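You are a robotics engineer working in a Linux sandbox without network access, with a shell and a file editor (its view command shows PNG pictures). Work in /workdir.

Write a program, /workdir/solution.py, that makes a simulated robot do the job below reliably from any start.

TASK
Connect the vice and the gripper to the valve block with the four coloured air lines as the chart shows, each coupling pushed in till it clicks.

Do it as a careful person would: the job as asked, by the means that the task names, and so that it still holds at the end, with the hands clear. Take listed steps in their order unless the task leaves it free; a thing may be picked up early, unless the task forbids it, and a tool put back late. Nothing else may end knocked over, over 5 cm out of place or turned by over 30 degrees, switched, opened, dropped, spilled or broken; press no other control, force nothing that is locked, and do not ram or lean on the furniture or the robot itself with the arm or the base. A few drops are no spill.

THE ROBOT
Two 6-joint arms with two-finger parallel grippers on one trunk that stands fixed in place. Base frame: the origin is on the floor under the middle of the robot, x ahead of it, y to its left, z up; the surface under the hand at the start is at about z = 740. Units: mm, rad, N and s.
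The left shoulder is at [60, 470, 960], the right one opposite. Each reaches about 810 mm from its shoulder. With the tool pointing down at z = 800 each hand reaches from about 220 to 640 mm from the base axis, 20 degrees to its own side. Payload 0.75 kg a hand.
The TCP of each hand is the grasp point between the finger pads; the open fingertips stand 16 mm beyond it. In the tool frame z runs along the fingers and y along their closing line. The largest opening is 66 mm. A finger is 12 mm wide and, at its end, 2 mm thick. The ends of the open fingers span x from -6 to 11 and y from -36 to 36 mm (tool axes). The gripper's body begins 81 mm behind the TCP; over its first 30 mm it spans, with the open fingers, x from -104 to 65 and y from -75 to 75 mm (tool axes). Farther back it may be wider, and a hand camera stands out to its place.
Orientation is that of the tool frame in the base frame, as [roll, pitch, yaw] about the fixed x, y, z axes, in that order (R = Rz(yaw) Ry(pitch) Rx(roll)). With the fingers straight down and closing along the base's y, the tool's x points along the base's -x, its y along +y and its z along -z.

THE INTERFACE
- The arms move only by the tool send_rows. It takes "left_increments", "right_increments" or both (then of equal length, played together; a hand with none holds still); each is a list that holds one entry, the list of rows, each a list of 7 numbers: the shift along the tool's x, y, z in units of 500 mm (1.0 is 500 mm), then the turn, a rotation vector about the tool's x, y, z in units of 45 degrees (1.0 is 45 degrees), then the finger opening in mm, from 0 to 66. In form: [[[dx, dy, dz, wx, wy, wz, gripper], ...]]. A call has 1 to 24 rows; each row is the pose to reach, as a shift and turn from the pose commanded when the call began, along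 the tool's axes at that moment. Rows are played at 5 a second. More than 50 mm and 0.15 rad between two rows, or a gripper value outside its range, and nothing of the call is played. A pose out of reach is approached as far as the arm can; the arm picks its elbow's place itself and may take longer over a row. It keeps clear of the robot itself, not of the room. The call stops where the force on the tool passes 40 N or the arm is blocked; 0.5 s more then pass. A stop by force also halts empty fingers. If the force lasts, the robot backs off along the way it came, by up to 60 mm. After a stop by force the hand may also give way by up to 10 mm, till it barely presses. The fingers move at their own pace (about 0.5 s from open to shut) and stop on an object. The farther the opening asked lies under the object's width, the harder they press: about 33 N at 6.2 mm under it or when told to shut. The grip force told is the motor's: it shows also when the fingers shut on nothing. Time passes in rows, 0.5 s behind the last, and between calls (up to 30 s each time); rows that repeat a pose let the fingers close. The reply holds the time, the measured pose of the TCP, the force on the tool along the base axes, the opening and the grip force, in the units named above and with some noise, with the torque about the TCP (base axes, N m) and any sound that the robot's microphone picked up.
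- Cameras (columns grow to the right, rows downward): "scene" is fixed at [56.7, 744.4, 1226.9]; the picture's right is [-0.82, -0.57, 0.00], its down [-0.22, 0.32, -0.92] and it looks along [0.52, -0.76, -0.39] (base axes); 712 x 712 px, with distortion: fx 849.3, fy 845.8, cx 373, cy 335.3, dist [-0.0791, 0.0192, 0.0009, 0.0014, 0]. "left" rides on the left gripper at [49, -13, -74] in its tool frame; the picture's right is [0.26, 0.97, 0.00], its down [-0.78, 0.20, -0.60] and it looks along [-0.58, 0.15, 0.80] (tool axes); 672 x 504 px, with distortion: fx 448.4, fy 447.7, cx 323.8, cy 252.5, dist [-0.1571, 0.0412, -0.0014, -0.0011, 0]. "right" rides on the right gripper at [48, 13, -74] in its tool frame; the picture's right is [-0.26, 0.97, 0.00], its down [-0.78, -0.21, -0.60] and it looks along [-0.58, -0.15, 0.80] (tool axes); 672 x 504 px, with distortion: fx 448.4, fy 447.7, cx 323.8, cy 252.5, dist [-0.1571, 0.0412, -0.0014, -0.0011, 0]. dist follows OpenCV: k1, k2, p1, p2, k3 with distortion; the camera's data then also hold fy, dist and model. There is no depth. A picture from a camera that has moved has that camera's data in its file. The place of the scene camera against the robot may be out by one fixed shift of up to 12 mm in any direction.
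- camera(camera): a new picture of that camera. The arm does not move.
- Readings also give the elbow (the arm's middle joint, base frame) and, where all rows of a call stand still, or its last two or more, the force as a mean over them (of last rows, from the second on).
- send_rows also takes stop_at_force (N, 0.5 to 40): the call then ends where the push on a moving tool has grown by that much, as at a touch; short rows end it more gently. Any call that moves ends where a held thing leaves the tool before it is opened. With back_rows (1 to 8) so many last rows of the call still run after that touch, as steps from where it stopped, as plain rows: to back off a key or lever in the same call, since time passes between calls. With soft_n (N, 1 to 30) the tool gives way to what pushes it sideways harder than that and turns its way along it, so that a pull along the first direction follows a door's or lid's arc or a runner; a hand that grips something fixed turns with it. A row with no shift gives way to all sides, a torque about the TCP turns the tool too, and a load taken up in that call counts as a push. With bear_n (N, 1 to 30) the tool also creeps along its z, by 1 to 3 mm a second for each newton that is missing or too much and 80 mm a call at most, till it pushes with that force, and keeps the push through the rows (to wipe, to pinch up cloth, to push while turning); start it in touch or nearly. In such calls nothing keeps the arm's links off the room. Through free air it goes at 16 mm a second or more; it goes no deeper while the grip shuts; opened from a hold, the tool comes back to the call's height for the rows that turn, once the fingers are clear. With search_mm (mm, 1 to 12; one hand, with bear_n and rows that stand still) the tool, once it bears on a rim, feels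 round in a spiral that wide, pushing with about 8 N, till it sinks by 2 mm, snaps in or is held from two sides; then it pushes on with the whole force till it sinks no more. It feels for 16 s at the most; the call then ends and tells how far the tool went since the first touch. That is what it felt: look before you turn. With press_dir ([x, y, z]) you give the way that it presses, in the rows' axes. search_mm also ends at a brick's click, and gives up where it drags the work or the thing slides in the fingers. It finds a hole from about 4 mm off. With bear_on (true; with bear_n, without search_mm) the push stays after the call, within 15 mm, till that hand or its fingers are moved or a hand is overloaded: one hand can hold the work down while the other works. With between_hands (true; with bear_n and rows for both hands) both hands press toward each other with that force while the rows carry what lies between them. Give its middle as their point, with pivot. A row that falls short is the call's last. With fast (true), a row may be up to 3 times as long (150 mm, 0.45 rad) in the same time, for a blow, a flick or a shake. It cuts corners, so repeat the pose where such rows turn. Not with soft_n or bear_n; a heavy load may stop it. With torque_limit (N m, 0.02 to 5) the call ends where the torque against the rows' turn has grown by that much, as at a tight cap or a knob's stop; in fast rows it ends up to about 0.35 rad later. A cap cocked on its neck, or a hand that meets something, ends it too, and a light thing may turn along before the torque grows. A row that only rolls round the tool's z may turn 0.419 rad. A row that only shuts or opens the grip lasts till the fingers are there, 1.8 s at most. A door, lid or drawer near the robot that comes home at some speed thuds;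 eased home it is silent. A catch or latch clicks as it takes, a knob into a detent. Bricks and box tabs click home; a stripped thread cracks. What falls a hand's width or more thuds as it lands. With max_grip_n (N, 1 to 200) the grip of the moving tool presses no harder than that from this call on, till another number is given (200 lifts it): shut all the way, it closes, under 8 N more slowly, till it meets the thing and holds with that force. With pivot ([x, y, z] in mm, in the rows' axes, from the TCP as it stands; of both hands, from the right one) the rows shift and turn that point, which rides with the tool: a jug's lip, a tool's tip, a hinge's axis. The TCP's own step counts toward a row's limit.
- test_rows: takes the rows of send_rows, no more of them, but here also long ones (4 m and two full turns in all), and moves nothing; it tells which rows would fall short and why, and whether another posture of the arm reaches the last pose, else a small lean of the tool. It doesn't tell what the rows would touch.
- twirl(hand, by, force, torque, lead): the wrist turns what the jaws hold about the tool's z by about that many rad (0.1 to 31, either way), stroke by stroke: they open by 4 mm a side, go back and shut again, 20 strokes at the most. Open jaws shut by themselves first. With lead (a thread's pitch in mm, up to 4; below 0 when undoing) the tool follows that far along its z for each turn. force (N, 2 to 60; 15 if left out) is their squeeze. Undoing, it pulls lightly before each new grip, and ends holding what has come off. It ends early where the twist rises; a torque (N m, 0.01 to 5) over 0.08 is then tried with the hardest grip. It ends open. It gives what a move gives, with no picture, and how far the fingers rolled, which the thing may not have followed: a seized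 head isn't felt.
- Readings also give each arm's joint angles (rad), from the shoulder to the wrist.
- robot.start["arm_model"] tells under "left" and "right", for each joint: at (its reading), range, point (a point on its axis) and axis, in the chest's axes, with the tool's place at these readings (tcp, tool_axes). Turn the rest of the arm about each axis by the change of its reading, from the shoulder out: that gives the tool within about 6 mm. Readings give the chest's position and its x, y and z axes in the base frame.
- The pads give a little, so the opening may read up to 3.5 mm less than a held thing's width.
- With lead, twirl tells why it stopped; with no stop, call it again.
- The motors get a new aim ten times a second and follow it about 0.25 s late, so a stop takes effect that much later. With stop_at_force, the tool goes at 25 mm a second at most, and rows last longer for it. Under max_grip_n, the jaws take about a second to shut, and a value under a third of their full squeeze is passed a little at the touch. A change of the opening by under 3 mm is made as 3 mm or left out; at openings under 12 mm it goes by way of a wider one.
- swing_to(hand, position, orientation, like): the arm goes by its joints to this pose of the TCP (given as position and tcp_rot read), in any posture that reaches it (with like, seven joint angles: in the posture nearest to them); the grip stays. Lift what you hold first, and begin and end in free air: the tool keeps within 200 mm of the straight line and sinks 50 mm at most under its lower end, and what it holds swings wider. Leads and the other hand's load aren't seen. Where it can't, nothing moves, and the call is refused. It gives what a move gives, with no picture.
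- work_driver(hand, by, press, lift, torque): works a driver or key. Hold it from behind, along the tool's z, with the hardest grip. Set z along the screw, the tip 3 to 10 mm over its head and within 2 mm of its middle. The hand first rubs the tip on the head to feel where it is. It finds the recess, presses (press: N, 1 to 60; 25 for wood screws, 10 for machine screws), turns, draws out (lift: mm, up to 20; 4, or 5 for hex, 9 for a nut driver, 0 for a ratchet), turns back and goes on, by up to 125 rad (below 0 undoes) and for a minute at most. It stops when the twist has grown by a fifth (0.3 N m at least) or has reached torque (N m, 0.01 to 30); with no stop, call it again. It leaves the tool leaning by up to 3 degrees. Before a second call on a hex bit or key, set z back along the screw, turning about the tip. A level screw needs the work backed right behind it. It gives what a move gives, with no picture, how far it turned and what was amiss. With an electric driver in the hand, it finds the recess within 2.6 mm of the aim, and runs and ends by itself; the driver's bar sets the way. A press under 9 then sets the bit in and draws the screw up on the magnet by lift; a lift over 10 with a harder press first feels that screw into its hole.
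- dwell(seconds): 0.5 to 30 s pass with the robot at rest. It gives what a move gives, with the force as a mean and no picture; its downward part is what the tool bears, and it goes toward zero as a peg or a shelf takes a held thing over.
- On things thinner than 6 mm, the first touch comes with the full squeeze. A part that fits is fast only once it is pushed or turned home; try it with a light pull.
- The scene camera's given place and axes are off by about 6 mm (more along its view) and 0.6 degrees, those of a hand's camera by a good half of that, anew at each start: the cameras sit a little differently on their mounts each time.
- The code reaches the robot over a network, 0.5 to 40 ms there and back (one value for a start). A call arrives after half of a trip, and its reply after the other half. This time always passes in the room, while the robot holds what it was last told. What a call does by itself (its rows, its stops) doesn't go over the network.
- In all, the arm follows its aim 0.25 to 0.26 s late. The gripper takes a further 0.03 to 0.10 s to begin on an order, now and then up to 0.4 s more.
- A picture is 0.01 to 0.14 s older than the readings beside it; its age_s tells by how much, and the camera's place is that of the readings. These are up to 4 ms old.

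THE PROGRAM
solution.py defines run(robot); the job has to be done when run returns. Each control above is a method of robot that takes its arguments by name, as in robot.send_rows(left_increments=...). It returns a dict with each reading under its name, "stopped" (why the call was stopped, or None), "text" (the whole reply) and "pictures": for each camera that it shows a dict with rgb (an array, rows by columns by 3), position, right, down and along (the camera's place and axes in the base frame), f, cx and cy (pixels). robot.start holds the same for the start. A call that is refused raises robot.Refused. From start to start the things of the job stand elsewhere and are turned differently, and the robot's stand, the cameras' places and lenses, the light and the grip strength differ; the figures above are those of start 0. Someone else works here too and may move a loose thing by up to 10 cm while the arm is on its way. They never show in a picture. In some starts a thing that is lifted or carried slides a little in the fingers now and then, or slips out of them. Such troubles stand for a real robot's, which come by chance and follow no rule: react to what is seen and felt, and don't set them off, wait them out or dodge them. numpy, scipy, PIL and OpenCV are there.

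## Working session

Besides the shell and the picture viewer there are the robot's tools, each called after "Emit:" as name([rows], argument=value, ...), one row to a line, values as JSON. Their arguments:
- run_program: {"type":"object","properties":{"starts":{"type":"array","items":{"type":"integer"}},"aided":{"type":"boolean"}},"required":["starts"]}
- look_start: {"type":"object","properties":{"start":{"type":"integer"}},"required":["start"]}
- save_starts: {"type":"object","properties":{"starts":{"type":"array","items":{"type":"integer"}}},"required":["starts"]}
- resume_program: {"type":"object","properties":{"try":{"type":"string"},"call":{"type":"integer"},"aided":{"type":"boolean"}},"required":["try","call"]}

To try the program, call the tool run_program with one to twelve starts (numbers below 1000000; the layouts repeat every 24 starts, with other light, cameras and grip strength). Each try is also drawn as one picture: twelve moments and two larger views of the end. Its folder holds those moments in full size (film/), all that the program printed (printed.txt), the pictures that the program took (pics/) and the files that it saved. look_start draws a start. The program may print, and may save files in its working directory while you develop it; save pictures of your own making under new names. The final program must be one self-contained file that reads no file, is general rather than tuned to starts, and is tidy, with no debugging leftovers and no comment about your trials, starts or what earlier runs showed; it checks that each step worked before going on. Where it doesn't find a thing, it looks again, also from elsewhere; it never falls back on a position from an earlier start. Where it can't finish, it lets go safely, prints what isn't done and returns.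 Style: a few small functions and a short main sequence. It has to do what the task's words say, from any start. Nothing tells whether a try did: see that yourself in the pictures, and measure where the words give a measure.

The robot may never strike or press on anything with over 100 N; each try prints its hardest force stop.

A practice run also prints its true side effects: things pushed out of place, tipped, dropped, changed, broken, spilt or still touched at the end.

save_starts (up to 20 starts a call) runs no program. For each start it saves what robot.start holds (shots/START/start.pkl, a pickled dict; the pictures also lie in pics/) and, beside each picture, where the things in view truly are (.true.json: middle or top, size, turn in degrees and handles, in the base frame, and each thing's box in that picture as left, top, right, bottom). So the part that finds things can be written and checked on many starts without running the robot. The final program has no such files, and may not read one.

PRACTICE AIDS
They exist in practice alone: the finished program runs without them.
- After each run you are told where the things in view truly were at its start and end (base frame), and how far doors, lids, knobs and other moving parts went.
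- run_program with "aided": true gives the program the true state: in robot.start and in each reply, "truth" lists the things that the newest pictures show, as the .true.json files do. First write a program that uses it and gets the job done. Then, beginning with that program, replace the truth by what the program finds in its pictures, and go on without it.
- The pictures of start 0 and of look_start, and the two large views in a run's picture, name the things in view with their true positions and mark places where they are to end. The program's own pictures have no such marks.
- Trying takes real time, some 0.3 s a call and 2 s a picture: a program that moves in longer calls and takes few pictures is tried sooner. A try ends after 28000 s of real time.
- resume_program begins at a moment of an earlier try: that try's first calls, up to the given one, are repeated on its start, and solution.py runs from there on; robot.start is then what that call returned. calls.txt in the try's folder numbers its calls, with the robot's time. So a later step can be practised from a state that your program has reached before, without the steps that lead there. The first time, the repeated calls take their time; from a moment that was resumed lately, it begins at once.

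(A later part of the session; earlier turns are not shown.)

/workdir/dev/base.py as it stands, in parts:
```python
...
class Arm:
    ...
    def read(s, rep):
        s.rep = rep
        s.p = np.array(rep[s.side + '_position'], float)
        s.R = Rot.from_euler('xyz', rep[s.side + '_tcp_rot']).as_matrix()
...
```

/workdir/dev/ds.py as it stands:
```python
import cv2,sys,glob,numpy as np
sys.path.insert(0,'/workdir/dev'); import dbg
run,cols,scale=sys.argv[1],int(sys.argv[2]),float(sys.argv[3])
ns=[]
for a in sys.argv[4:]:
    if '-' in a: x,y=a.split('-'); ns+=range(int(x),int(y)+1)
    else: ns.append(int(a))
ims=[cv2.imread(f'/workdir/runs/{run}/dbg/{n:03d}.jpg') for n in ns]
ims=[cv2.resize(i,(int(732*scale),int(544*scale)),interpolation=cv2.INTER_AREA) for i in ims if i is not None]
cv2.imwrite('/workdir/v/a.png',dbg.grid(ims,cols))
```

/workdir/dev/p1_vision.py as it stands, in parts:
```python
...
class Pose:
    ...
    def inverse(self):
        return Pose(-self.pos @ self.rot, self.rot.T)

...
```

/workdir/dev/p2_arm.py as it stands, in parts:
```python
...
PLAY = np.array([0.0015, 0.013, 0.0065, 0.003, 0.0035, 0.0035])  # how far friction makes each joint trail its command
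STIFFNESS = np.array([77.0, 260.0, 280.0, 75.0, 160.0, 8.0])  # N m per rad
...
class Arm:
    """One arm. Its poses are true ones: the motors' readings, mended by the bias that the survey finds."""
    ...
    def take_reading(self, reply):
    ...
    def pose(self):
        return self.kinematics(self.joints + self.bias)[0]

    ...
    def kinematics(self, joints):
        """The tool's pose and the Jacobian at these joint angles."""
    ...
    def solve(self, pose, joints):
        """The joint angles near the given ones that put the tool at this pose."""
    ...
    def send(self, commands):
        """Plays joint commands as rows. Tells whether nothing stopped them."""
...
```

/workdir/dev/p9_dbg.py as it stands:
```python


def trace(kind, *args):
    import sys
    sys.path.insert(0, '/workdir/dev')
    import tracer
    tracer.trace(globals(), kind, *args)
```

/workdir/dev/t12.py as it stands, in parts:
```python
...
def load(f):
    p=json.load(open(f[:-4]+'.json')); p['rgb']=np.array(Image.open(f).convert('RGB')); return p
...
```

View /workdir/v/a.png

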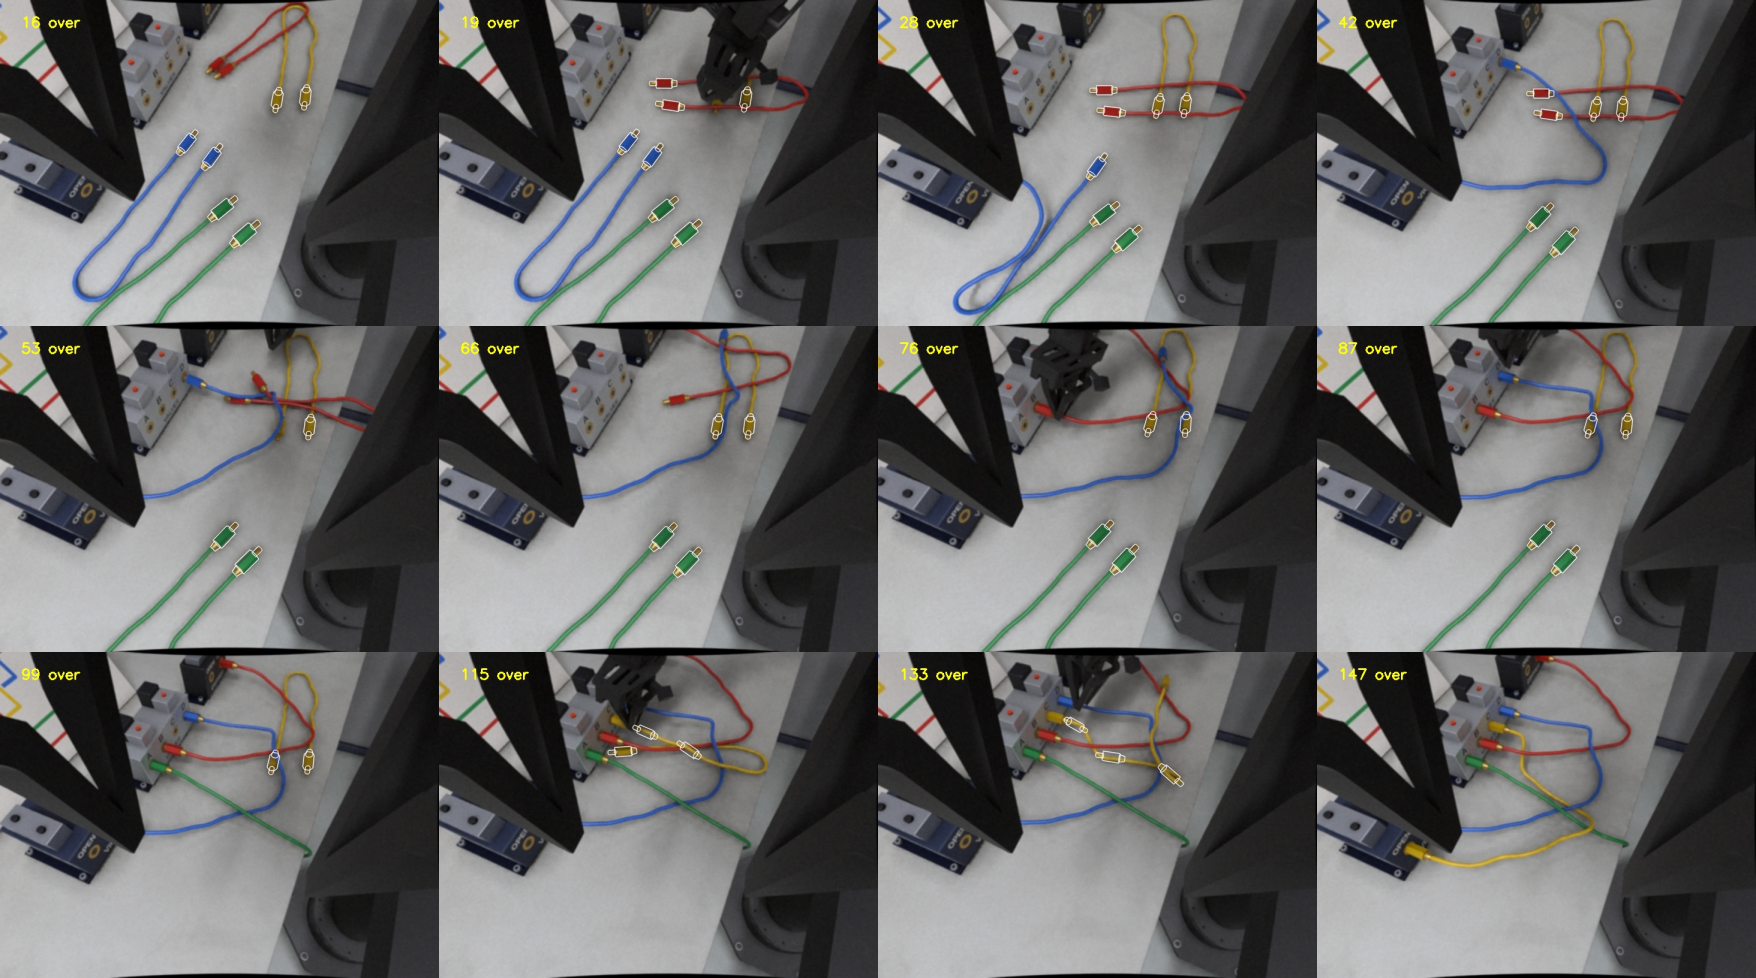

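```bash
cd /workdir; python3 dev/ds.py 014_start0 3 0.85 44 47 50 101 104 107; sed -n '/^WORK right red \[457/,/^WORK right red \[ 427/p' runs/014_start0/log.txt | grep -v over | cut -c1-200 | head -60
```

```text
WORK right red [457.  -43.7 747.5] hpr[20.  0.  0.] [7, 3]
    mv l t=283.4 [ 290.  380. 1010.] [-40.   0.  -0.] err [-2.3 -1.1  2.2] 0.5 F[ 6.3 -1.8  2.1] w65.8
    mv r t=287.6 [415. -59. 838.] [20.  0.  8.] err [1.2 1.6 0.2] 0.4 F[0.7 0.9 3.3] w66.0
  pic 44 lying
    mv r t=290.6 [410. -61. 881.] [20. -0.  8.] err [ 0.2 -0.6 -3.3] 0.9 F[ 1.5  1.1 -4.6] w28.1
    mv l t=293.5 [ 324.  230. 1043.] [-82.   0. -10.] err [ 2.2  0.4 -6.1] 1.0 F[-4.5  5.3 -4.4] w65.8
    mv r t=297.9 [ 324. -230. 1043.] [ 82.   0. -10.] err [-1.1 -2.7  3. ] 1.1 F[6.9 6.8 1.2] w66.0
WORK right red [456.2 -43.2 747.5] hpr[20.  0.  0.] [7, 3]
    mv l t=301.1 [ 290.  380. 1010.] [-40.   0.  -0.] err [-0.3 -0.7  3.8] 0.9 F[ 5.9 -2.5  2.6] w65.8
    mv r t=305.3 [414. -59. 838.] [20.  0.  8.] err [-0.8 -0.7 -2. ] 0.5 F[1.3 0.9 3.2] w66.0
  pic 47 lying
    mv r t=308.2 [407. -61. 878.] [20. -0.  7.] err [ 0.1 -0.1 -4.2] 0.6 F[ 0.5  0.5 -5.2] w28.1
    mv l t=311.1 [ 324.  230. 1043.] [-82.   0. -10.] err [ 0.6  1.2 -5.9] 0.8 F[-5.6  6.  -3.8] w65.8
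    mv r t=315.6 [ 324. -230. 1043.] [ 82.   0. -10.] err [-1.8 -1.1  2.9] 0.9 F[5.8 5.2 0.9] w66.0
WORK right red [426.8  -2.9 747.5] hpr[10.  0.  0.] [7, 3]
    mv l t=318.7 [ 290.  380. 1010.] [-40.   0.  -0.] err [-0.8 -1.2  2.4] 0.8 F[ 5.  -3.   3.2] w65.8
    mv r t=323.1 [382. -11. 838.] [10.  0.  8.] err [-0.6 -1.2 -3. ] 0.8 F[0.1 0.3 3.2] w66.0
  pic 50 lying [430.9  -3.6 744.5] hpr[12.9 -0.1  1.1] 1.0
grip 0.0 0.0 True [-3.2  0.  12.7] hpr[180. -18. 180.] best plug 0.0
    mv r t=326.0 [417.  -7. 777.] [13.  0. 18.] err [ 0.5  1.  -0.9] 0.4 F[-5.1 -9.8  2.7] w28.1
  pic 51 lying [430.9  -2.8 747.1] hpr[13.   0.7  0. ] 0.96
    mv r t=327.3 [421.  -5. 767.] [13.  0. 18.] err [0.3 1.2 0.7] 0.5 F[ -7.6 -10.1   2.4] w28.1
    mv r t=328.4 [424.  -4. 759.] [13.  0. 18.] err [0.2 0.4 1.5] 0.4 F[-5.5 -7.5  3.5] w28.1
gripped 15.4 33.3 [-2.4 -0.3 15.1] hpr[179.7 -18.2 179.9]
    mv r t=332.1 [417.  -7. 849.] [13. -0. 18.] err [ 0.3 -4.2 -8.5] 1.4 F[ 1.6  1.9 -6.3] w15.4
    mv r t=336.4 [ 480. -224.  797.] [-0.  0. 18.] err [-11.   34.9   9.3] 4.1 F[-6.1  5.5  1.2] w13.6
  pic 52 held [-6.7  0.7 17.6] hpr[-176.6  -13.  -146. ] 0.3
put 0.2 [ 443.8 -180.   748.5] hpr[0. 0. 0.]
    mv r t=338.0 [ 437. -180.  831.] [-0.  0. 18.] err [ 6.4 -5.5  0.7] 1.1 F[ 9.6 15.3 -4.1] w13.6
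    mv r t=340.3 [ 437. -180.  761.] [-0.  0. 18.] err [12.  -0.4 18.1] 2.3 F[-0.4  3.5 19.8] w13.6
    mv r t=343.2 [ 432. -187.  812.] [-1.  0. 19.] err [ -4.6 -21.1 -22.9] 4.6 F[ 7.   5.  -5.5] w27.6
    mv l t=346.2 [ 324.  230. 1043.] [-82.   0. -10.] err [ 1.5  0.3 -5.6] 1.0 F[-5.6  5.2 -4.7] w65.8
    mv r t=351.8 [ 324. -230. 1043.] [ 82.   0. -10.] err [-1.6 -0.2  1.3] 0.6 F[ 1.   1.4 -4.2] w65.5
WORK right red [ 426.3 -120.7  747.5] hpr[-40.   0.   0.] [7, 3]
    mv l t=355.0 [ 290.  380. 1010.] [-40.   0.  -0.] err [ 0.7 -0.3  4.2] 1.0 F[ 5.4 -1.6  2.1] w65.8
    mv r t=361.7 [392. -92. 838.] [-40.   0.   8.] err [ 0.   1.  -1.7] 0.4 F[0.8 0.7 2.9] w65.5
  pic 55 lying [ 428.7 -126.6  751. ] hpr[-39.2  -8.6  -7.4] 0.98
grip 0.0 0.0 True [-3.2  0.  12.5] hpr[180. -18. 180.] best plug 0.0
    mv r t=364.9 [ 415. -115.  780.] [-39.   0.  27.] err [-1.5 -1.5 -1.1] 0.5 F[-0.6 -1.6  2.1] w27.6
  pic 56 lying
    mv r t=367.6 [ 398. -104.  819.] [-39.  -0.  27.] err [ 0.4 -1.7 -1.4] 0.3 F[ 0.6  0.9 -4.7] w27.6
    mv l t=370.6 [ 324.  230. 1043.] [-82.   0. -10.] err [-1.   1.5 -6.3] 1.1 F[-5.3  4.9 -4.4] w65.8
    mv r t=378.0 [ 324. -230. 1043.] [ 82.   0. -10.] err [ 0.  -1.3  2.5] 0.6 F[ 0.7  0.9 -4.8] w65.5
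WORK right red [ 427.  -120.   747.5] hpr[-40.   0.   0.] [7, 3]
```

View /workdir/v/a.png

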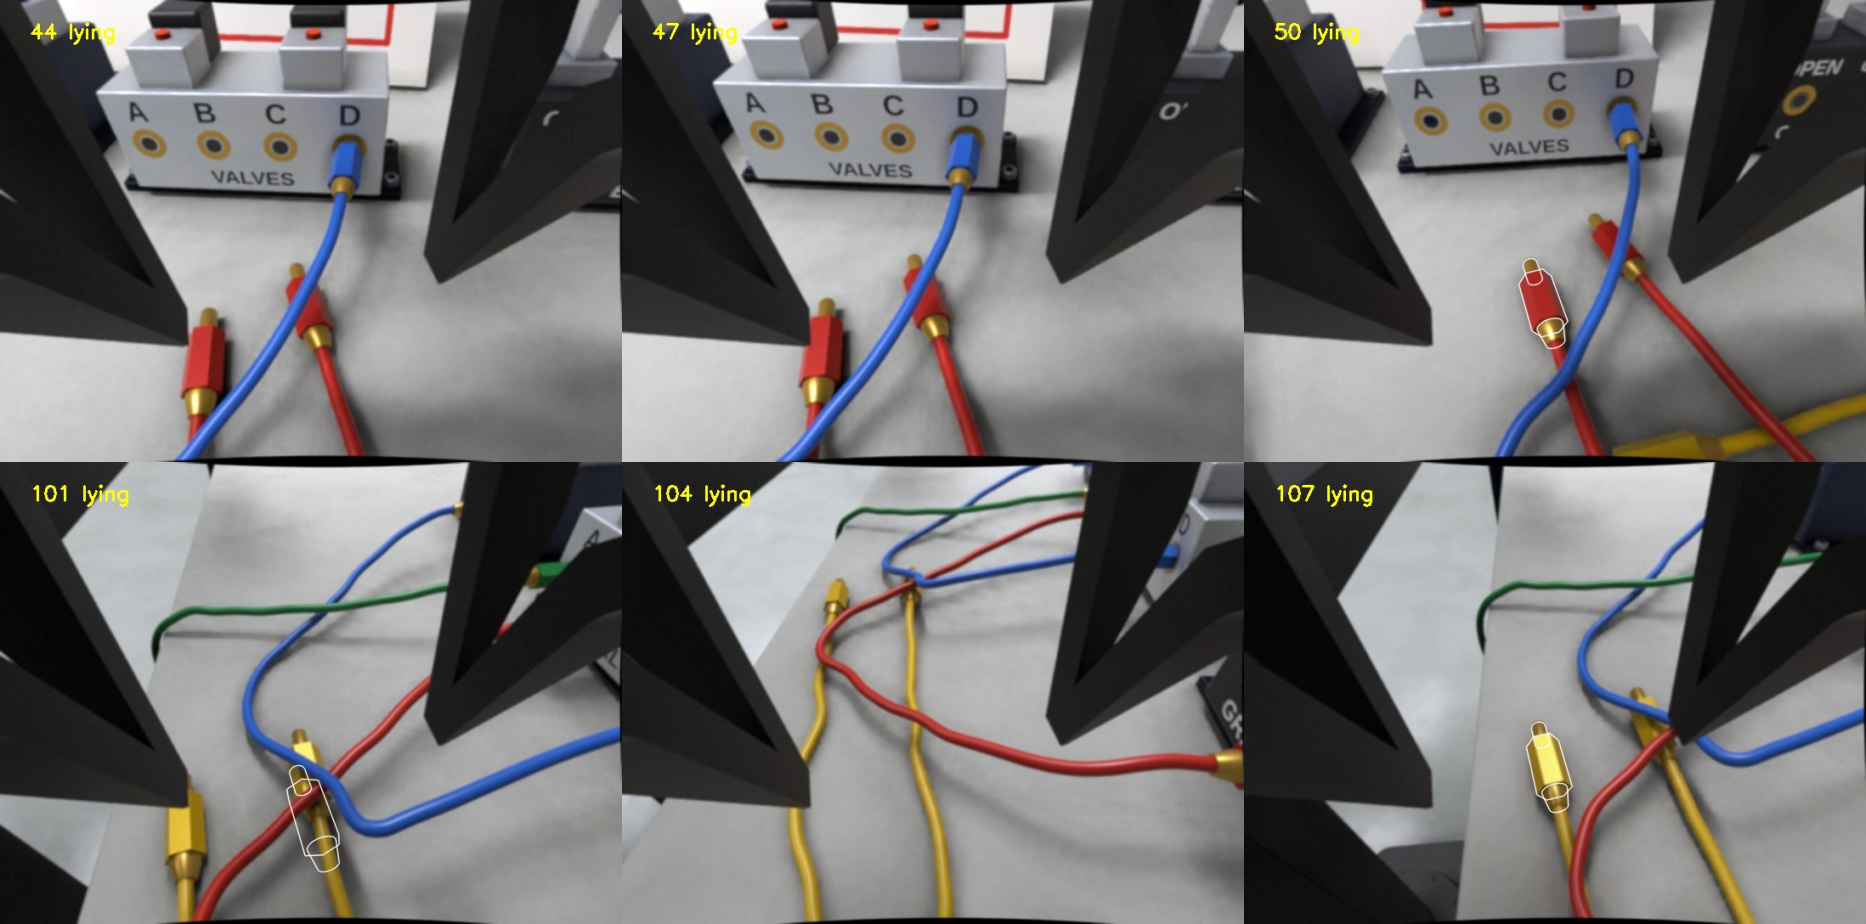

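```bash
cd /workdir; python3 - <<'E'
import cv2,numpy as np
ims=[]
for n,box in ((29,(150,150,520,460)),(43,(150,150,520,460)),(54,(150,150,520,460)),(88,(150,150,520,460))):
    im=cv2.imread(f'runs/014_start0/dbg/{n:03d}.jpg')
    x0,y0,x1,y1=(0,60,420,400)
    ims.append(cv2.resize(im[y0:y1,x0:x1],None,fx=2,fy=2,interpolation=cv2.INTER_CUBIC))
cv2.imwrite('v/a.png',np.vstack([np.hstack(ims[:2]),np.hstack(ims[2:])]))
E
```

```text
(no output)
```

View /workdir/v/a.png

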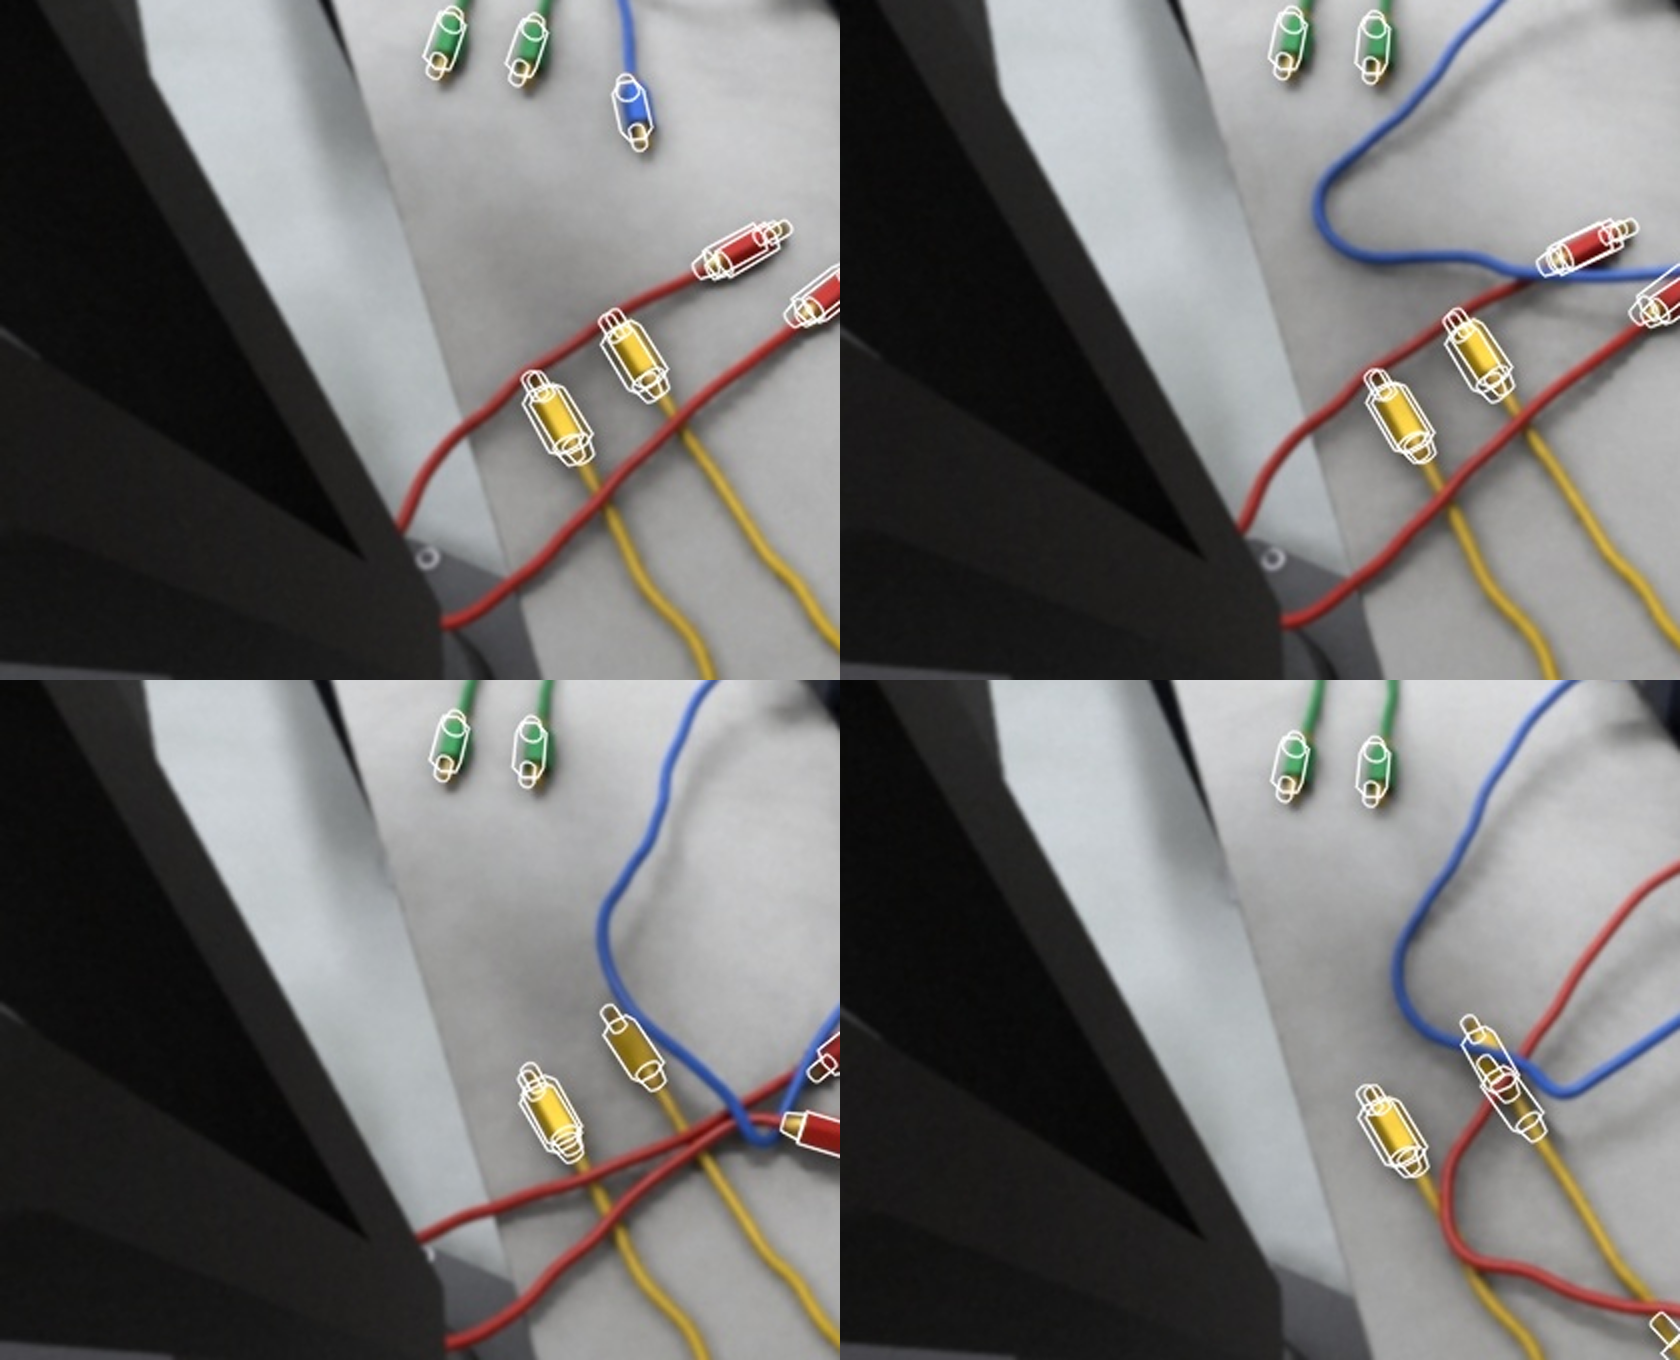

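```bash
cd /workdir; grep -nE " (473\.6|487\.3|481\.7|483\.|227\.4|241\.6) " runs/014_start0/calls.txt; grep -E "^[0-9]+ 48[0-9]\." runs/014_start0/calls.txt; grep "^cal" runs/014_start0/log.txt | tail -1; sed -n '428,466p' runs/014_start0/log.txt | grep -A14 "tip \[ 1.4" | cut -c1-170; cat dev/dbg.py | head -40; ls shots/0 shots/0/pics
```

```text
136:136 227.4 s send_rows
146:146 241.6 s send_rows
287:287 473.6 s send_rows
293:293 481.7 s send_rows
297:297 487.3 s send_rows
292 480.4 s send_rows
293 481.7 s send_rows
294 483.0 s send_rows
295 484.4 s send_rows
296 485.7 s send_rows
297 487.3 s send_rows
298 488.6 s send_rows
299 489.9 s send_rows
cal [[0.6, -0.3, 0.1, -1.4, 0.2, 1.6, -0.9, -1.2, -2.0], [0.7, 0.0, 0.1, -2.7, 0.5, 1.7, -0.8, -1.9, -1.5]] [543.8   0.3 783. ] hpr[-0.  0.  0.] 10.76
tip [ 1.4  0.3 -0.1]
    mv r t=593.2 [518. -62. 792.] [ 0.  0. 17.] err [0. 0. 0.] 0.0 F[-5.3  1.2  2.9] w13.3
tip 5 [ 3.8 -0.  -0.2]
    mv r t=594.6 [521. -63. 792.] [ 0.  0. 17.] err [0. 0. 0.] 0.0 F[-18.5 -10.1  -0.3] w13.3
tip 10 [ 7.  -0.4 -0.1]
    mv r t=595.9 [523. -63. 792.] [ 0.  0. 17.] err [0. 0. 0.] 0.0 F[-15.3  -1.4   0.7] w13.3
tip 15 [ 8.5 -0.5 -0.5]
    mv r t=597.2 [523. -63. 792.] [ 0.  0. 17.] err [0. 0. 0.] 0.0 F[-31.1 -12.9   0.9] w13.3
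tip 19 [ 9.  -0.6 -0.6]
    mv r t=598.5 [528. -63. 792.] [ 0.  1. 17.] err [0. 0. 0.] 0.0 F[-28.5  -8.   -3.2] w13.3 heard: snap
tip 23 [13.2 -1.   0. ]
    mv r t=599.9 [527. -63. 792.] [ 0.  1. 17.] err [0. 0. 0.] 0.0 F[-5.8 -4.1 -0.7] w13.3
    mv r t=602.7 [515. -64. 836.] [ 0.  1. 17.] err [ 1.7 -2.4 -4.1] 0.1 F[11.2 10.4 -3.4] w28.3
  pic 86 plugged [13.  -0.4 -1.1] 0.9
PLUG blue valve D True 12.98
import cv2, numpy as np
def canvas(view): return np.clip(view.rgb[...,::-1]*170,0,255).astype(np.uint8).copy()
def outline(im, view, pose, parts, k=1, col=(255,255,255)):
    for part in parts:
        uv=view.project(pose@part)*k+(k-1)/2
        if np.abs(uv).max()>1e4: continue
        h=cv2.convexHull(uv.astype(np.float32))
        cv2.polylines(im,[np.round(h*16).astype(np.int32)],True,col,1,cv2.LINE_AA,4)
def crop(view, pose, parts, size=260, k=2):
    im=cv2.resize(canvas(view),None,fx=k,fy=k,interpolation=cv2.INTER_CUBIC); outline(im,view,pose,parts,k)
    c=view.project(pose@np.array([-4.,0,0]))*k
    return cv2.getRectSubPix(im,(size*k*2//3,size*k),(float(round(c[0])),float(round(c[1]))))[::-1,::-1].copy()
def grid(ims, cols):
    ims=list(ims)
    while len(ims)%cols: ims.append(ims[0]*0)
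    return np.vstack([np.hstack(ims[i:i+cols]) for i in range(0,len(ims),cols)])
shots/0:
pics
start.pkl

shots/0/pics:
000_left.json
000_left.png
000_left.true.json
000_right.json
000_right.png
000_right.true.json
000_scene.json
000_scene.png
000_scene.true.json
```

```bash
cd /workdir; cat > dev/mkx.sh <<'E'
#!/bin/bash
cd /workdir && cat dev/p1_vision.py dev/p2_arm.py dev/p3_survey.py dev/p4_job.py dev/p9_dbg.py $1 > solution.py && python3 -m py_compile solution.py && wc -l solution.py
E
chmod +x dev/mkx.sh
cat > dev/e1.py <<'E'


def run(robot):
    import pickle
    np.set_printoptions(suppress=True, precision=1, linewidth=200)
    s0 = pickle.load(open('/workdir/shots/0/start.pkl', 'rb'))
    print([k for k in robot.start])
    for k in s0:
        if k not in robot.start: robot.start[k] = s0[k]
    arm = Arm(robot, "right")
    arm.bias = np.radians([0.7, 0.0, 0.1, -2.7, 0.5, 1.7]); arm.opening = 0.0
    x0 = arm.pose.pos.copy()
    point = arm.pose @ (-3.5, 0, 13.5); d = np.array([1., 0, 0])
    def cmd(force):
        tool, jacobian = arm.kinematics(arm.joints + arm.bias)
        wrench = force * np.r_[d, np.cross(point - tool.pos, d)] / 1000
        dq = jacobian.T @ wrench / STIFFNESS
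        way = np.linalg.solve(jacobian, np.r_[d, 0, 0, 0])
        return arm.joints + dq + np.sign(way) * PLAY * (force > 0), dq
    def show(tag):
        print(tag, 't', arm.t, arm.pose.pos - x0, 'F', arm.force, 'w', arm.width, [l for l in arm.text.split('\n') if not l.startswith(('left', 'right', 'chest', 't:', 'stops so far'))])
    def raw(commands, **kw):
        origin = arm.kinematics(arm.joints + arm.lead)[0].inverse()
        steps = [origin @ arm.kinematics(c)[0] for c in commands]
        rows = [[*s.pos / 500, *Rotation.from_matrix(s.rot).as_rotvec() / (np.pi / 4), arm.opening] for s in steps]
        arm.take_reading(robot.send_rows(right_increments=[np.array(rows).tolist()], **kw))
        arm.lead = np.zeros(6) if "now the measured one" in arm.text else commands[-1] - arm.joints
    for F in (24, 28, 32, 36):
        arm.send([cmd(15)[0]] * 2); show('15')
        c, dq = cmd(F); print(dq * 1000, np.linalg.norm(arm.kinematics(c)[0].pos - arm.read.pos))
        raw([c, c, cmd(8)[0], cmd(8)[0]], fast=True); show(f'blow {F}')
        arm.send([cmd(0)[0]] * 2); show('0')
E
dev/mkx.sh dev/e1.py
```

```text
1010 solution.py
```

Emit:
resume_program(try="014_start0", call=287)

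```text
start 0: the program ran to its end; ended at 486 s after 12 calls; force stops 0; side effects: al red line a is still touched; picture: runs/015_start0/film.png
truly, at the start (base frame, mm): blue air line middle [469.0, 235.0, 744.0]; blue coupling middle [417.0, 100.0, 747.0], turned 53.0 degrees; blue coupling middle [465.0, 90.0, 747.0], turned 92.0 degrees; yellow air line middle [363.0, -189.0, 744.0]; yellow coupling middle [312.0, -61.0, 747.0], turned 19.0 degrees; yellow coupling middle [356.0, -39.0, 747.0], turned 98.0 degrees; red air line middle [424.0, -206.0, 746.0]; red coupling middle [467.0, -72.0, 747.0], turned 161.0 degrees; red coupling middle [489.0, -79.0, 747.0], turned 154.0 degrees; green air line middle [409.0, 307.0, 744.0]; green coupling middle [325.0, 190.0, 747.0], turned 82.0 degrees; green coupling middle [368.0, 169.0, 747.0], turned 51.0 degrees
truly, at the end (base frame, mm): blue air line middle [374.0, 13.0, 758.0]; blue coupling middle [395.0, -205.0, 754.0], turned -21.0 degrees; blue coupling middle [531.0, 175.0, 782.0], turned -140.0 degrees; yellow air line middle [365.0, -189.0, 744.0]; yellow coupling middle [310.0, -59.0, 747.0], turned 51.0 degrees; yellow coupling middle [365.0, -40.0, 747.0], turned 80.0 degrees; red air line middle [407.0, -107.0, 762.0]; red coupling middle [533.0, 20.0, 782.0], turned 90.0 degrees; red coupling middle [533.0, -224.0, 782.0], turned -89.0 degrees; green air line middle [397.0, 312.0, 744.0]; green coupling middle [325.0, 190.0, 747.0], turned 71.0 degrees; green coupling middle [369.0, 169.0, 747.0], turned 26.0 degrees; air line chart middle [824.0, 77.0, 873.0], turned -96.0 degrees
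['stopped', 'text', 't', 'left_position', 'left_tcp_rot', 'left_force', 'left_ft_torque', 'left_width', 'left_grasp_force', 'left_joint angles', 'left_elbow', 'right_position', 'right_tcp_rot', 'right_force', 'right_ft_torque', 'right_width', 'right_grasp_force', 'right_joint angles', 'right_elbow', "right joints allow a turn about the tool's z of", 'chest position', 'chest axes', 'stops so far', 'stopped in row 4 (right hand)', 'pictures', 'arm_model']
15 t 474.7 [ 0.7 -0.4 -1.9] F [-6.6  6.8  1.9] w 15.4 []
[-152.2  -11.4  -17.   -29.8  -20.2    3. ] 108.23558410616609
blow 24 t 475.9 [ 1.5  0.6 -2.9] F [-4.4 -4.   2.3] w 15.4 ['stopped in row 3 (right hand): the arm was blocked; the commanded pose is now the measured one']
0 t 476.8 [ 1.5  0.6 -2.8] F [-4.3 -4.9  0.3] w 15.4 []
15 t 477.9 [ 1.8  0.3 -3.4] F [-19.1  -5.3   2.7] w 15.4 []
[-177.6  -13.3  -19.9  -33.5  -23.4    2.9] 126.35806016196743
blow 28 t 478.9 [ 5.8 -0.2 -1.8] F [6.  6.5 1.9] w 15.4 ['heard: snap', 'stopped in row 3 (right hand): the arm was blocked; the commanded pose is now the measured one']
0 t 479.9 [ 5.8 -0.1 -1.8] F [7.6 8.4 1.1] w 15.4 []
15 t 481.1 [ 6.1 -0.6 -2. ] F [-20.7  -7.7   1.8] w 15.4 []
[-203.   -15.3  -22.7  -38.5  -27.     3.9] 145.046995049469
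blow 32 t 482.1 [ 7.1  0.4 -1.9] F [-1.3 -1.   2.6] w 15.4 ['stopped in row 3 (right hand): the arm was blocked; the commanded pose is now the measured one']
0 t 483.1 [ 7.1  0.4 -1.9] F [-0.1  0.3  0.6] w 15.4 []
15 t 484.2 [ 7.5 -0.1 -2.5] F [-13.8  -0.6   3.3] w 15.4 []
[-228.3  -17.2  -25.4  -43.5  -30.6    3.5] 163.7049872436474
blow 36 t 485.2 [ 9.1  0.1 -1.9] F [-2.5 -1.9  2.6] w 15.4 ['stopped in row 3 (right hand): the arm was blocked; the commanded pose is now the measured one']
0 t 486.1 [ 9.   0.1 -1.9] F [0.7 1.  1.1] w 15.4 []
```

```bash
cd /workdir; python3 - <<'E'
import json,glob
d=json.load(open('shots/0/pics/000_scene.true.json'))
print(json.dumps(d)[:1800])
E
```

```text
{"time_s": 0.0, "things": [{"name": "blue air line", "centre": [469.0, 235.0, 744.0], "corners": [[422.0, 122.0, 747.0], [469.0, 113.0, 747.0], [513.0, 328.0, 743.0], [472.0, 339.0, 743.0]], "top_z": 747.0, "box": [211, 482, 430, 611]}, {"name": "blue coupling", "centre": [417.0, 100.0, 747.0], "size": [15.0, 17.0, 50.0], "yaw": 53.0, "tilt": 90, "foot_top_z": [740.0, 755.0], "box": [424, 482, 463, 508]}, {"name": "blue coupling", "centre": [465.0, 90.0, 747.0], "size": [15.0, 17.0, 50.0], "yaw": 92.0, "tilt": 90, "foot_top_z": [740.0, 755.0], "box": [391, 464, 428, 489]}, {"name": "yellow air line", "centre": [363.0, -189.0, 744.0], "corners": [[315.0, -84.0, 747.0], [380.0, -293.0, 743.0], [409.0, -288.0, 743.0], [359.0, -62.0, 747.0]], "top_z": 747.0, "box": [561, 366, 633, 444]}, {"name": "yellow coupling", "centre": [312.0, -61.0, 747.0], "size": [15.0, 17.0, 50.0], "yaw": 19.0, "tilt": 90, "foot_top_z": [740.0, 755.0], "box": [592, 442, 613, 470]}, {"name": "yellow coupling", "centre": [356.0, -39.0, 747.0], "size": [15.0, 17.0, 50.0], "yaw": 98.0, "tilt": 90, "foot_top_z": [740.0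, 755.0], "box": [546, 440, 568, 466]}, {"name": "red air line", "centre": [424.0, -206.0, 746.0], "corners": [[371.0, -289.0, 749.0], [401.0, -307.0, 745.0], [481.0, -101.0, 747.0], [457.0, -92.0, 747.0]], "top_z": 750.0, "box": [484, 362, 623, 413]}, {"name": "red coupling", "centre": [467.0, -72.0, 747.0], "size": [15.0, 17.0, 50.0], "yaw": 161.0, "tilt": 90, "foot_top_z": [740.0, 755.0], "box": [462, 406, 500, 425]}, {"name": "red coupling", "centre": [489.0, -79.0, 747.0], "size": [15.0, 17.0, 50.0], "yaw": 154.0, "tilt": 90, "foot_top_z": [740.0, 755.0], "box": [450, 399, 486, 418]}, {"name": "green air line", "centre": [409.0, 307.0, 744.0], "corners": [[335.0, 211.0, 747.0], [378.
```

```bash
cd /workdir; cat > dev/lay.py <<'E'
import json,glob,cv2,numpy as np,pickle
ims=[]
for n in range(24):
    im=cv2.imread(f'shots/{n}/pics/000_scene.png'); j=json.load(open(f'shots/{n}/pics/000_scene.json'))
    if n==0: print(j)
    R=np.array([j['right'],j['down'],j['along']]); p=np.array(j['position'])
    K=np.array([[j['f'],0,j['cx']],[0,j.get('fy',j['f']),j['cy']],[0,0,1]])
    xs=np.arange(700,100,-1.5); ys=np.arange(600,-600,-1.5)
    X,Y=np.meshgrid(xs,ys,indexing='ij'); P=np.stack([X,Y,0*X+744],-1).reshape(-1,3)
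    uv=cv2.projectPoints((P-p)@R.T,np.zeros(3),np.zeros(3),K,np.array(j['dist'],float))[0].reshape(*X.shape,2).astype(np.float32)
    o=cv2.remap(im,uv[...,0],uv[...,1],cv2.INTER_LINEAR)
    for x in range(200,700,100): cv2.line(o,(0,int((700-x)/1.5)),(15,int((700-x)/1.5)),(0,255,255))
    for y in range(-500,600,100): cv2.line(o,(int((600-y)/1.5),385),(int((600-y)/1.5),400),(0,255,255) if y else (0,0,255),1 if y else 3)
    cv2.putText(o,str(n),(20,30),0,1,(0,255,255),2)
    ims.append(cv2.resize(o,None,fx=0.6,fy=0.6,interpolation=cv2.INTER_AREA))
cv2.imwrite('v/a.png',np.vstack([np.hstack(ims[i:i+4]) for i in range(0,24,4)]))
E
python3 dev/lay.py
```

```text
{'position': [56.7, 744.4, 1226.9], 'right': [-0.8249, -0.5653, 0.0], 'down': [-0.222, 0.3239, -0.9197], 'along': [0.5198, -0.7586, -0.3927], 'f': 849.3, 'cx': 373.0, 'cy': 335.3, 'fy': 845.8, 'dist': [-0.0791, 0.0192, 0.0009, 0.0014, 0], 'model': 'radial', 'age_s': 0.077}
```

View /workdir/v/a.png

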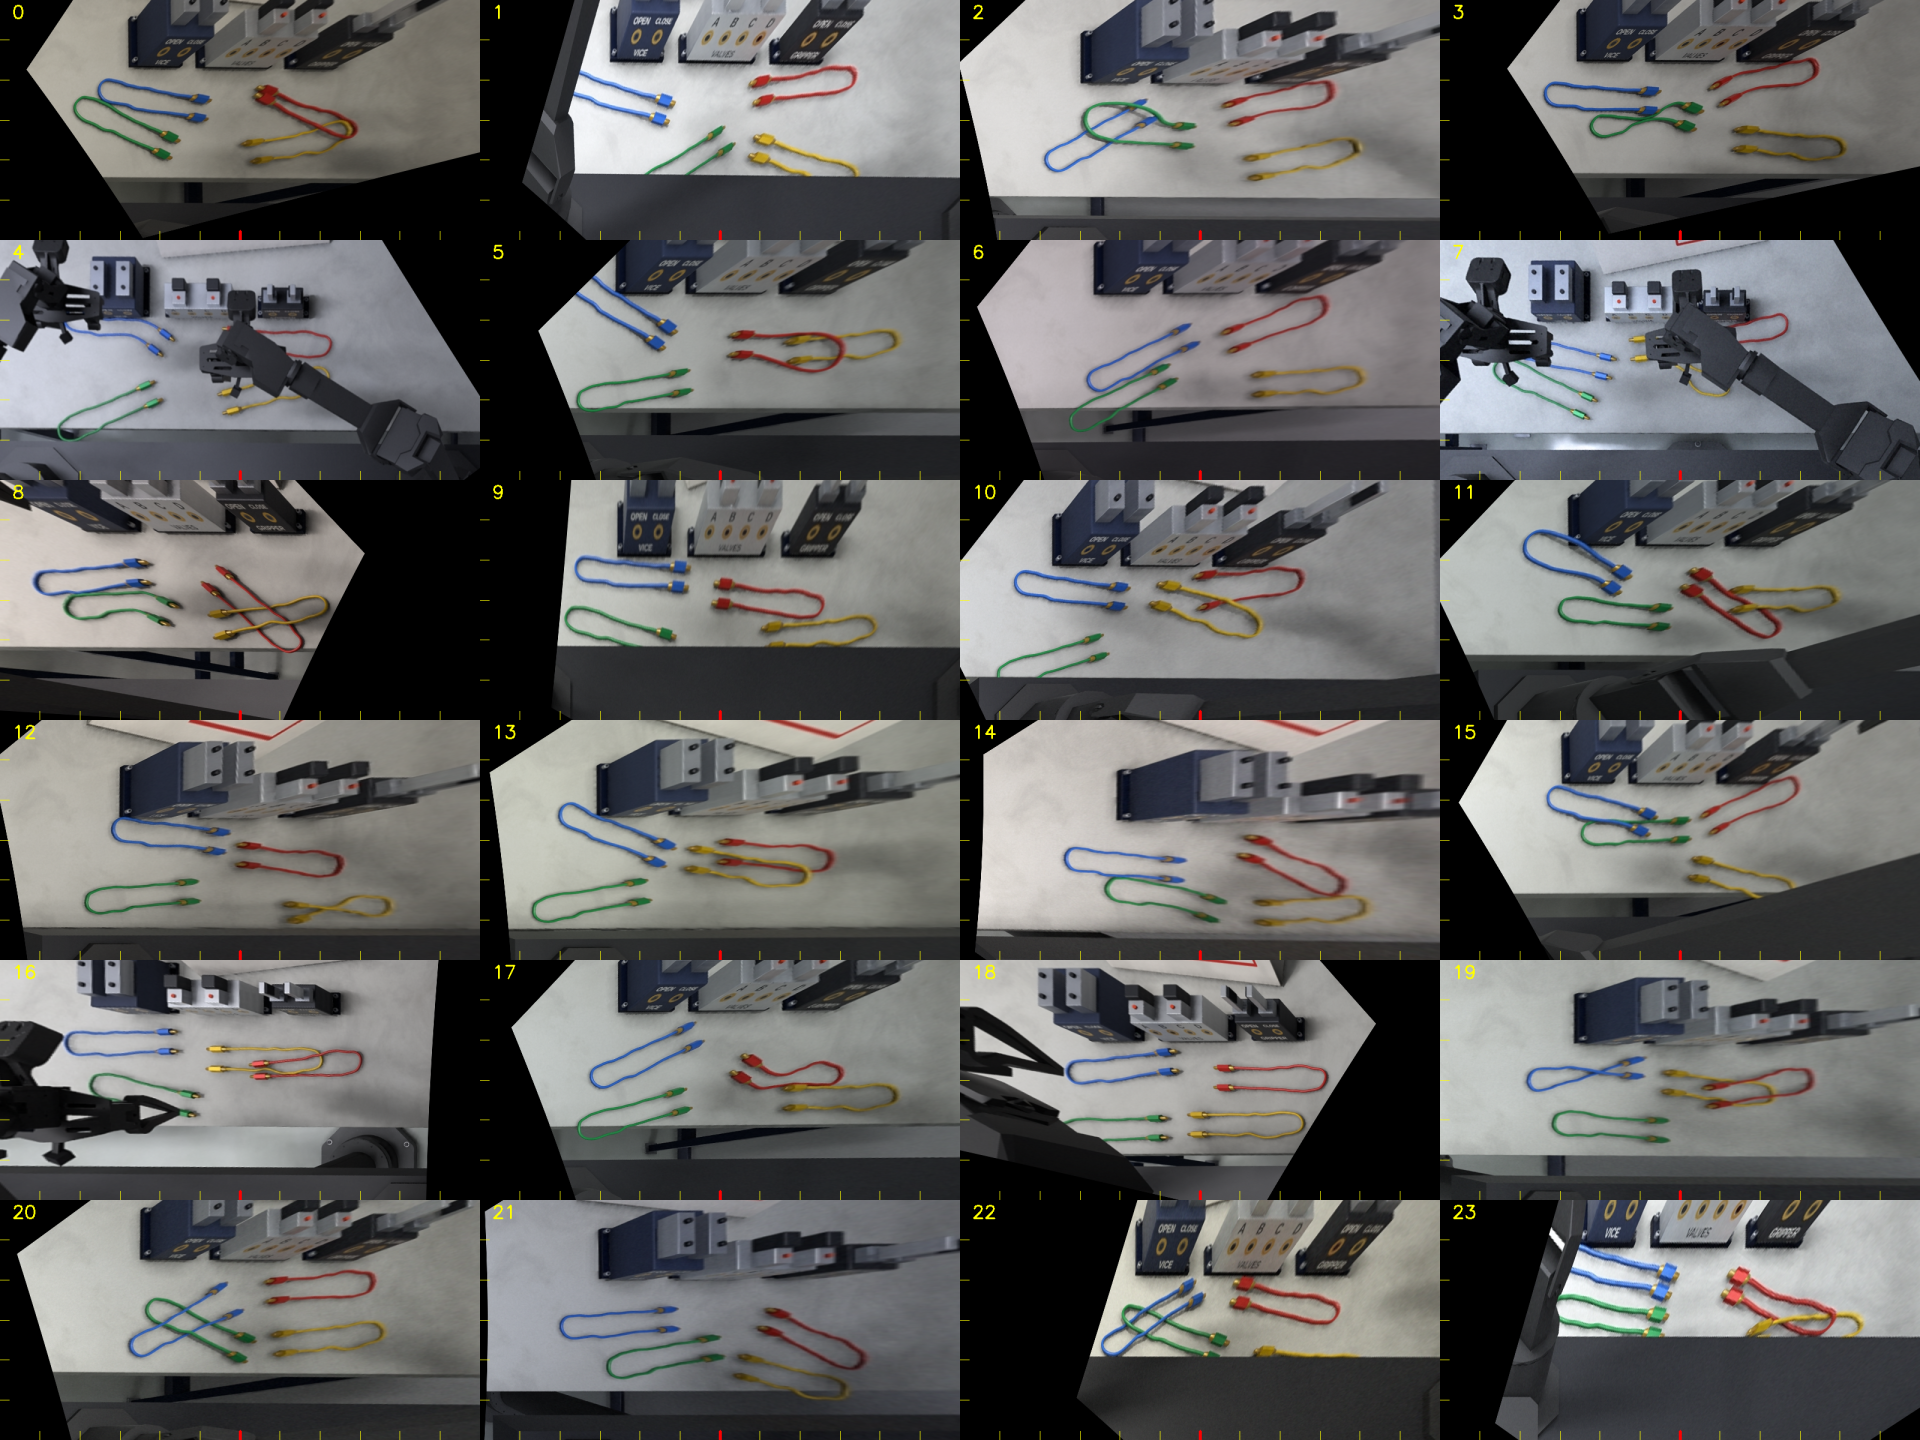

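```bash
cd /workdir; ls runs/014_start0/pics | head -8; ls runs/014_start0/pics | wc -l; du -sh runs; df -h . | tail -1; python3 - <<'E'
import pickle,numpy as np
s=pickle.load(open('shots/0/start.pkl','rb'))
m=s['arm_model']['left']
for k in m: print(k,np.round(m[k],2).tolist())
E
grep -E "^cal" runs/0*/log.txt | awk -F: '{a[$1]=$0} END{for(k in a) print a[k]}' | cut -c1-250
```

```text
000_left.json
000_left.png
000_right.json
000_right.png
000_scene.json
000_scene.png
002_left.json
002_left.png
296
544M	runs
/dev/vda        252G  2.1G   80G   3% /
at [0.88, 0.17, 0.0, 1.22, 0.0, 1.77, 0.88]
range [[-3.05, 3.05], [-1.82, 1.22], [0.0, 0.0], [0.03, 3.11], [-3.05, 3.05], [-1.83, 2.2], [-3.05, 3.05]]
point [[60.0, 470.0, -48.0], [60.0, 470.0, 0.0], [60.0, 470.0, 0.0], [130.3, 384.5, 285.1], [255.3, 232.5, 320.9], [317.8, 156.5, 338.8], [316.6, 157.9, 234.1]]
axis [[0.0, 0.0, -1.0], [0.77, 0.64, 0.0], [0.0, 0.0, 0.0], [0.77, 0.64, 0.0], [-0.62, 0.76, -0.18], [0.77, 0.64, -0.0], [0.01, -0.01, 1.0]]
runs/009_start0/log.txt:cal [[0.4, 0.1, -0.0, -1.9, -0.3, 1.9, -1.0, -1.3, 2.5], [0.5, 0.5, -0.0, -3.1, 0.0, 1.9, -0.9, -1.6, 2.0]] [546.7  -0.  778. ] hpr[-0.  0.  0.] 21.12
runs/011_start1/log.txt:cal [[-0.4, -0.1, -0.2, 0.4, 1.0, -1.1, -1.4, 0.3, 3.0], [-0.2, 0.0, -0.2, -0.1, 1.1, -1.1, 3.4, -0.4, 0.0]] [544.6   0.7 785. ] hpr[0.1 0.  0. ] 11.95
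runs/010_start1/log.txt:cal [[-0.4, -0.1, -0.2, 0.3, 1.1, -1.1, -1.6, 0.6, 2.8], [-0.2, 0.0, -0.2, -0.1, 1.1, -1.1, 3.4, -0.3, -0.1]] [544.5   0.5 785. ] hpr[0.1 0.  0. ] 12.65
runs/010_start0/log.txt:cal [[0.4, -0.3, -0.2, -1.9, 0.2, 1.7, -1.3, -1.2, -0.8], [0.5, -0.0, -0.2, -3.0, 0.5, 1.8, -1.0, -1.6, -0.5]] [547.    0.1 785. ] hpr[-0.  0.  0.] 9.64
runs/013_start1/log.txt:cal [[-0.3, -0.0, -0.0, 0.6, 1.1, -0.9, -1.4, 0.4, 1.8], [-0.0, 0.1, -0.0, 0.3, 1.1, -1.1, 3.8, -0.9, -1.3]] [541.8   0.7 783. ] hpr[0.1 0.  0. ] 9.8
runs/012_start1/log.txt:cal [[-0.4, -0.1, -0.3, 0.3, 1.1, -1.1, -1.5, 0.6, 2.9], [-0.2, 0.1, -0.3, -0.1, 1.2, -1.0, 3.1, -0.3, -0.3]] [544.9   0.6 785. ] hpr[0.1 0.  0. ] 12.46
runs/012_start0/log.txt:cal [[0.4, -0.4, -0.1, -1.8, 0.2, 1.7, -1.2, -1.2, -0.6], [0.5, 0.0, -0.2, -3.0, 0.4, 1.7, -1.1, -1.4, -0.6]] [547.1   0.  785. ] hpr[-0.  0.  0.] 9.38
runs/011_start0/log.txt:cal [[0.4, -0.4, -0.1, -1.8, 0.1, 1.7, -1.2, -1.4, -0.6], [0.5, -0.0, -0.2, -3.0, 0.4, 1.8, -1.2, -1.5, -0.4]] [546.8   0.2 785. ] hpr[0. 0. 0.] 10.69
runs/009_start1/log.txt:cal [[-0.4, 0.3, -0.1, 0.2, 0.6, -1.0, -1.0, 0.6, 6.1], [-0.2, 0.5, -0.1, -0.2, 0.7, -1.1, 3.7, -0.1, 2.8]] [544.7   0.5 778. ] hpr[0.1 0.  0. ] 28.16
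runs/014_start1/log.txt:cal [[-0.3, -0.1, -0.0, 0.6, 1.1, -0.9, -1.4, 0.8, 1.9], [-0.0, 0.1, -0.1, 0.3, 1.2, -1.1, 3.5, -0.8, -1.4]] [541.9   1.  783. ] hpr[0.1 0.  0. ] 9.19
runs/013_start14/log.txt:cal [[-1.2, -0.2, 0.1, 3.0, -0.7, 0.7, -2.8, 2.0, 3.5], [-0.4, -0.4, 0.2, 2.1, -1.5, 0.0, -0.8, -1.2, 1.0]] [448.7 -48.2 783. ] hpr[0.2 0.  0. ] 12.38
runs/014_start0/log.txt:cal [[0.6, -0.3, 0.1, -1.4, 0.2, 1.6, -0.9, -1.2, -2.0], [0.7, 0.0, 0.1, -2.7, 0.5, 1.7, -0.8, -1.9, -1.5]] [543.8   0.3 783. ] hpr[-0.  0.  0.] 10.76Traceback (most recent call last):
  File "<stdin>", line 4, in <module>
    return _wrapfunc(a, 'round', decimals=decimals, out=out)
    return _wrapit(obj, method, *args, **kwds)
    result = getattr(arr, method)(*args, **kwds)
numpy._core._exceptions._UFuncOutputCastingError: Cannot cast ufunc 'multiply' output from dtype('float64') to dtype('bool') with casting rule 'same_kind'
```

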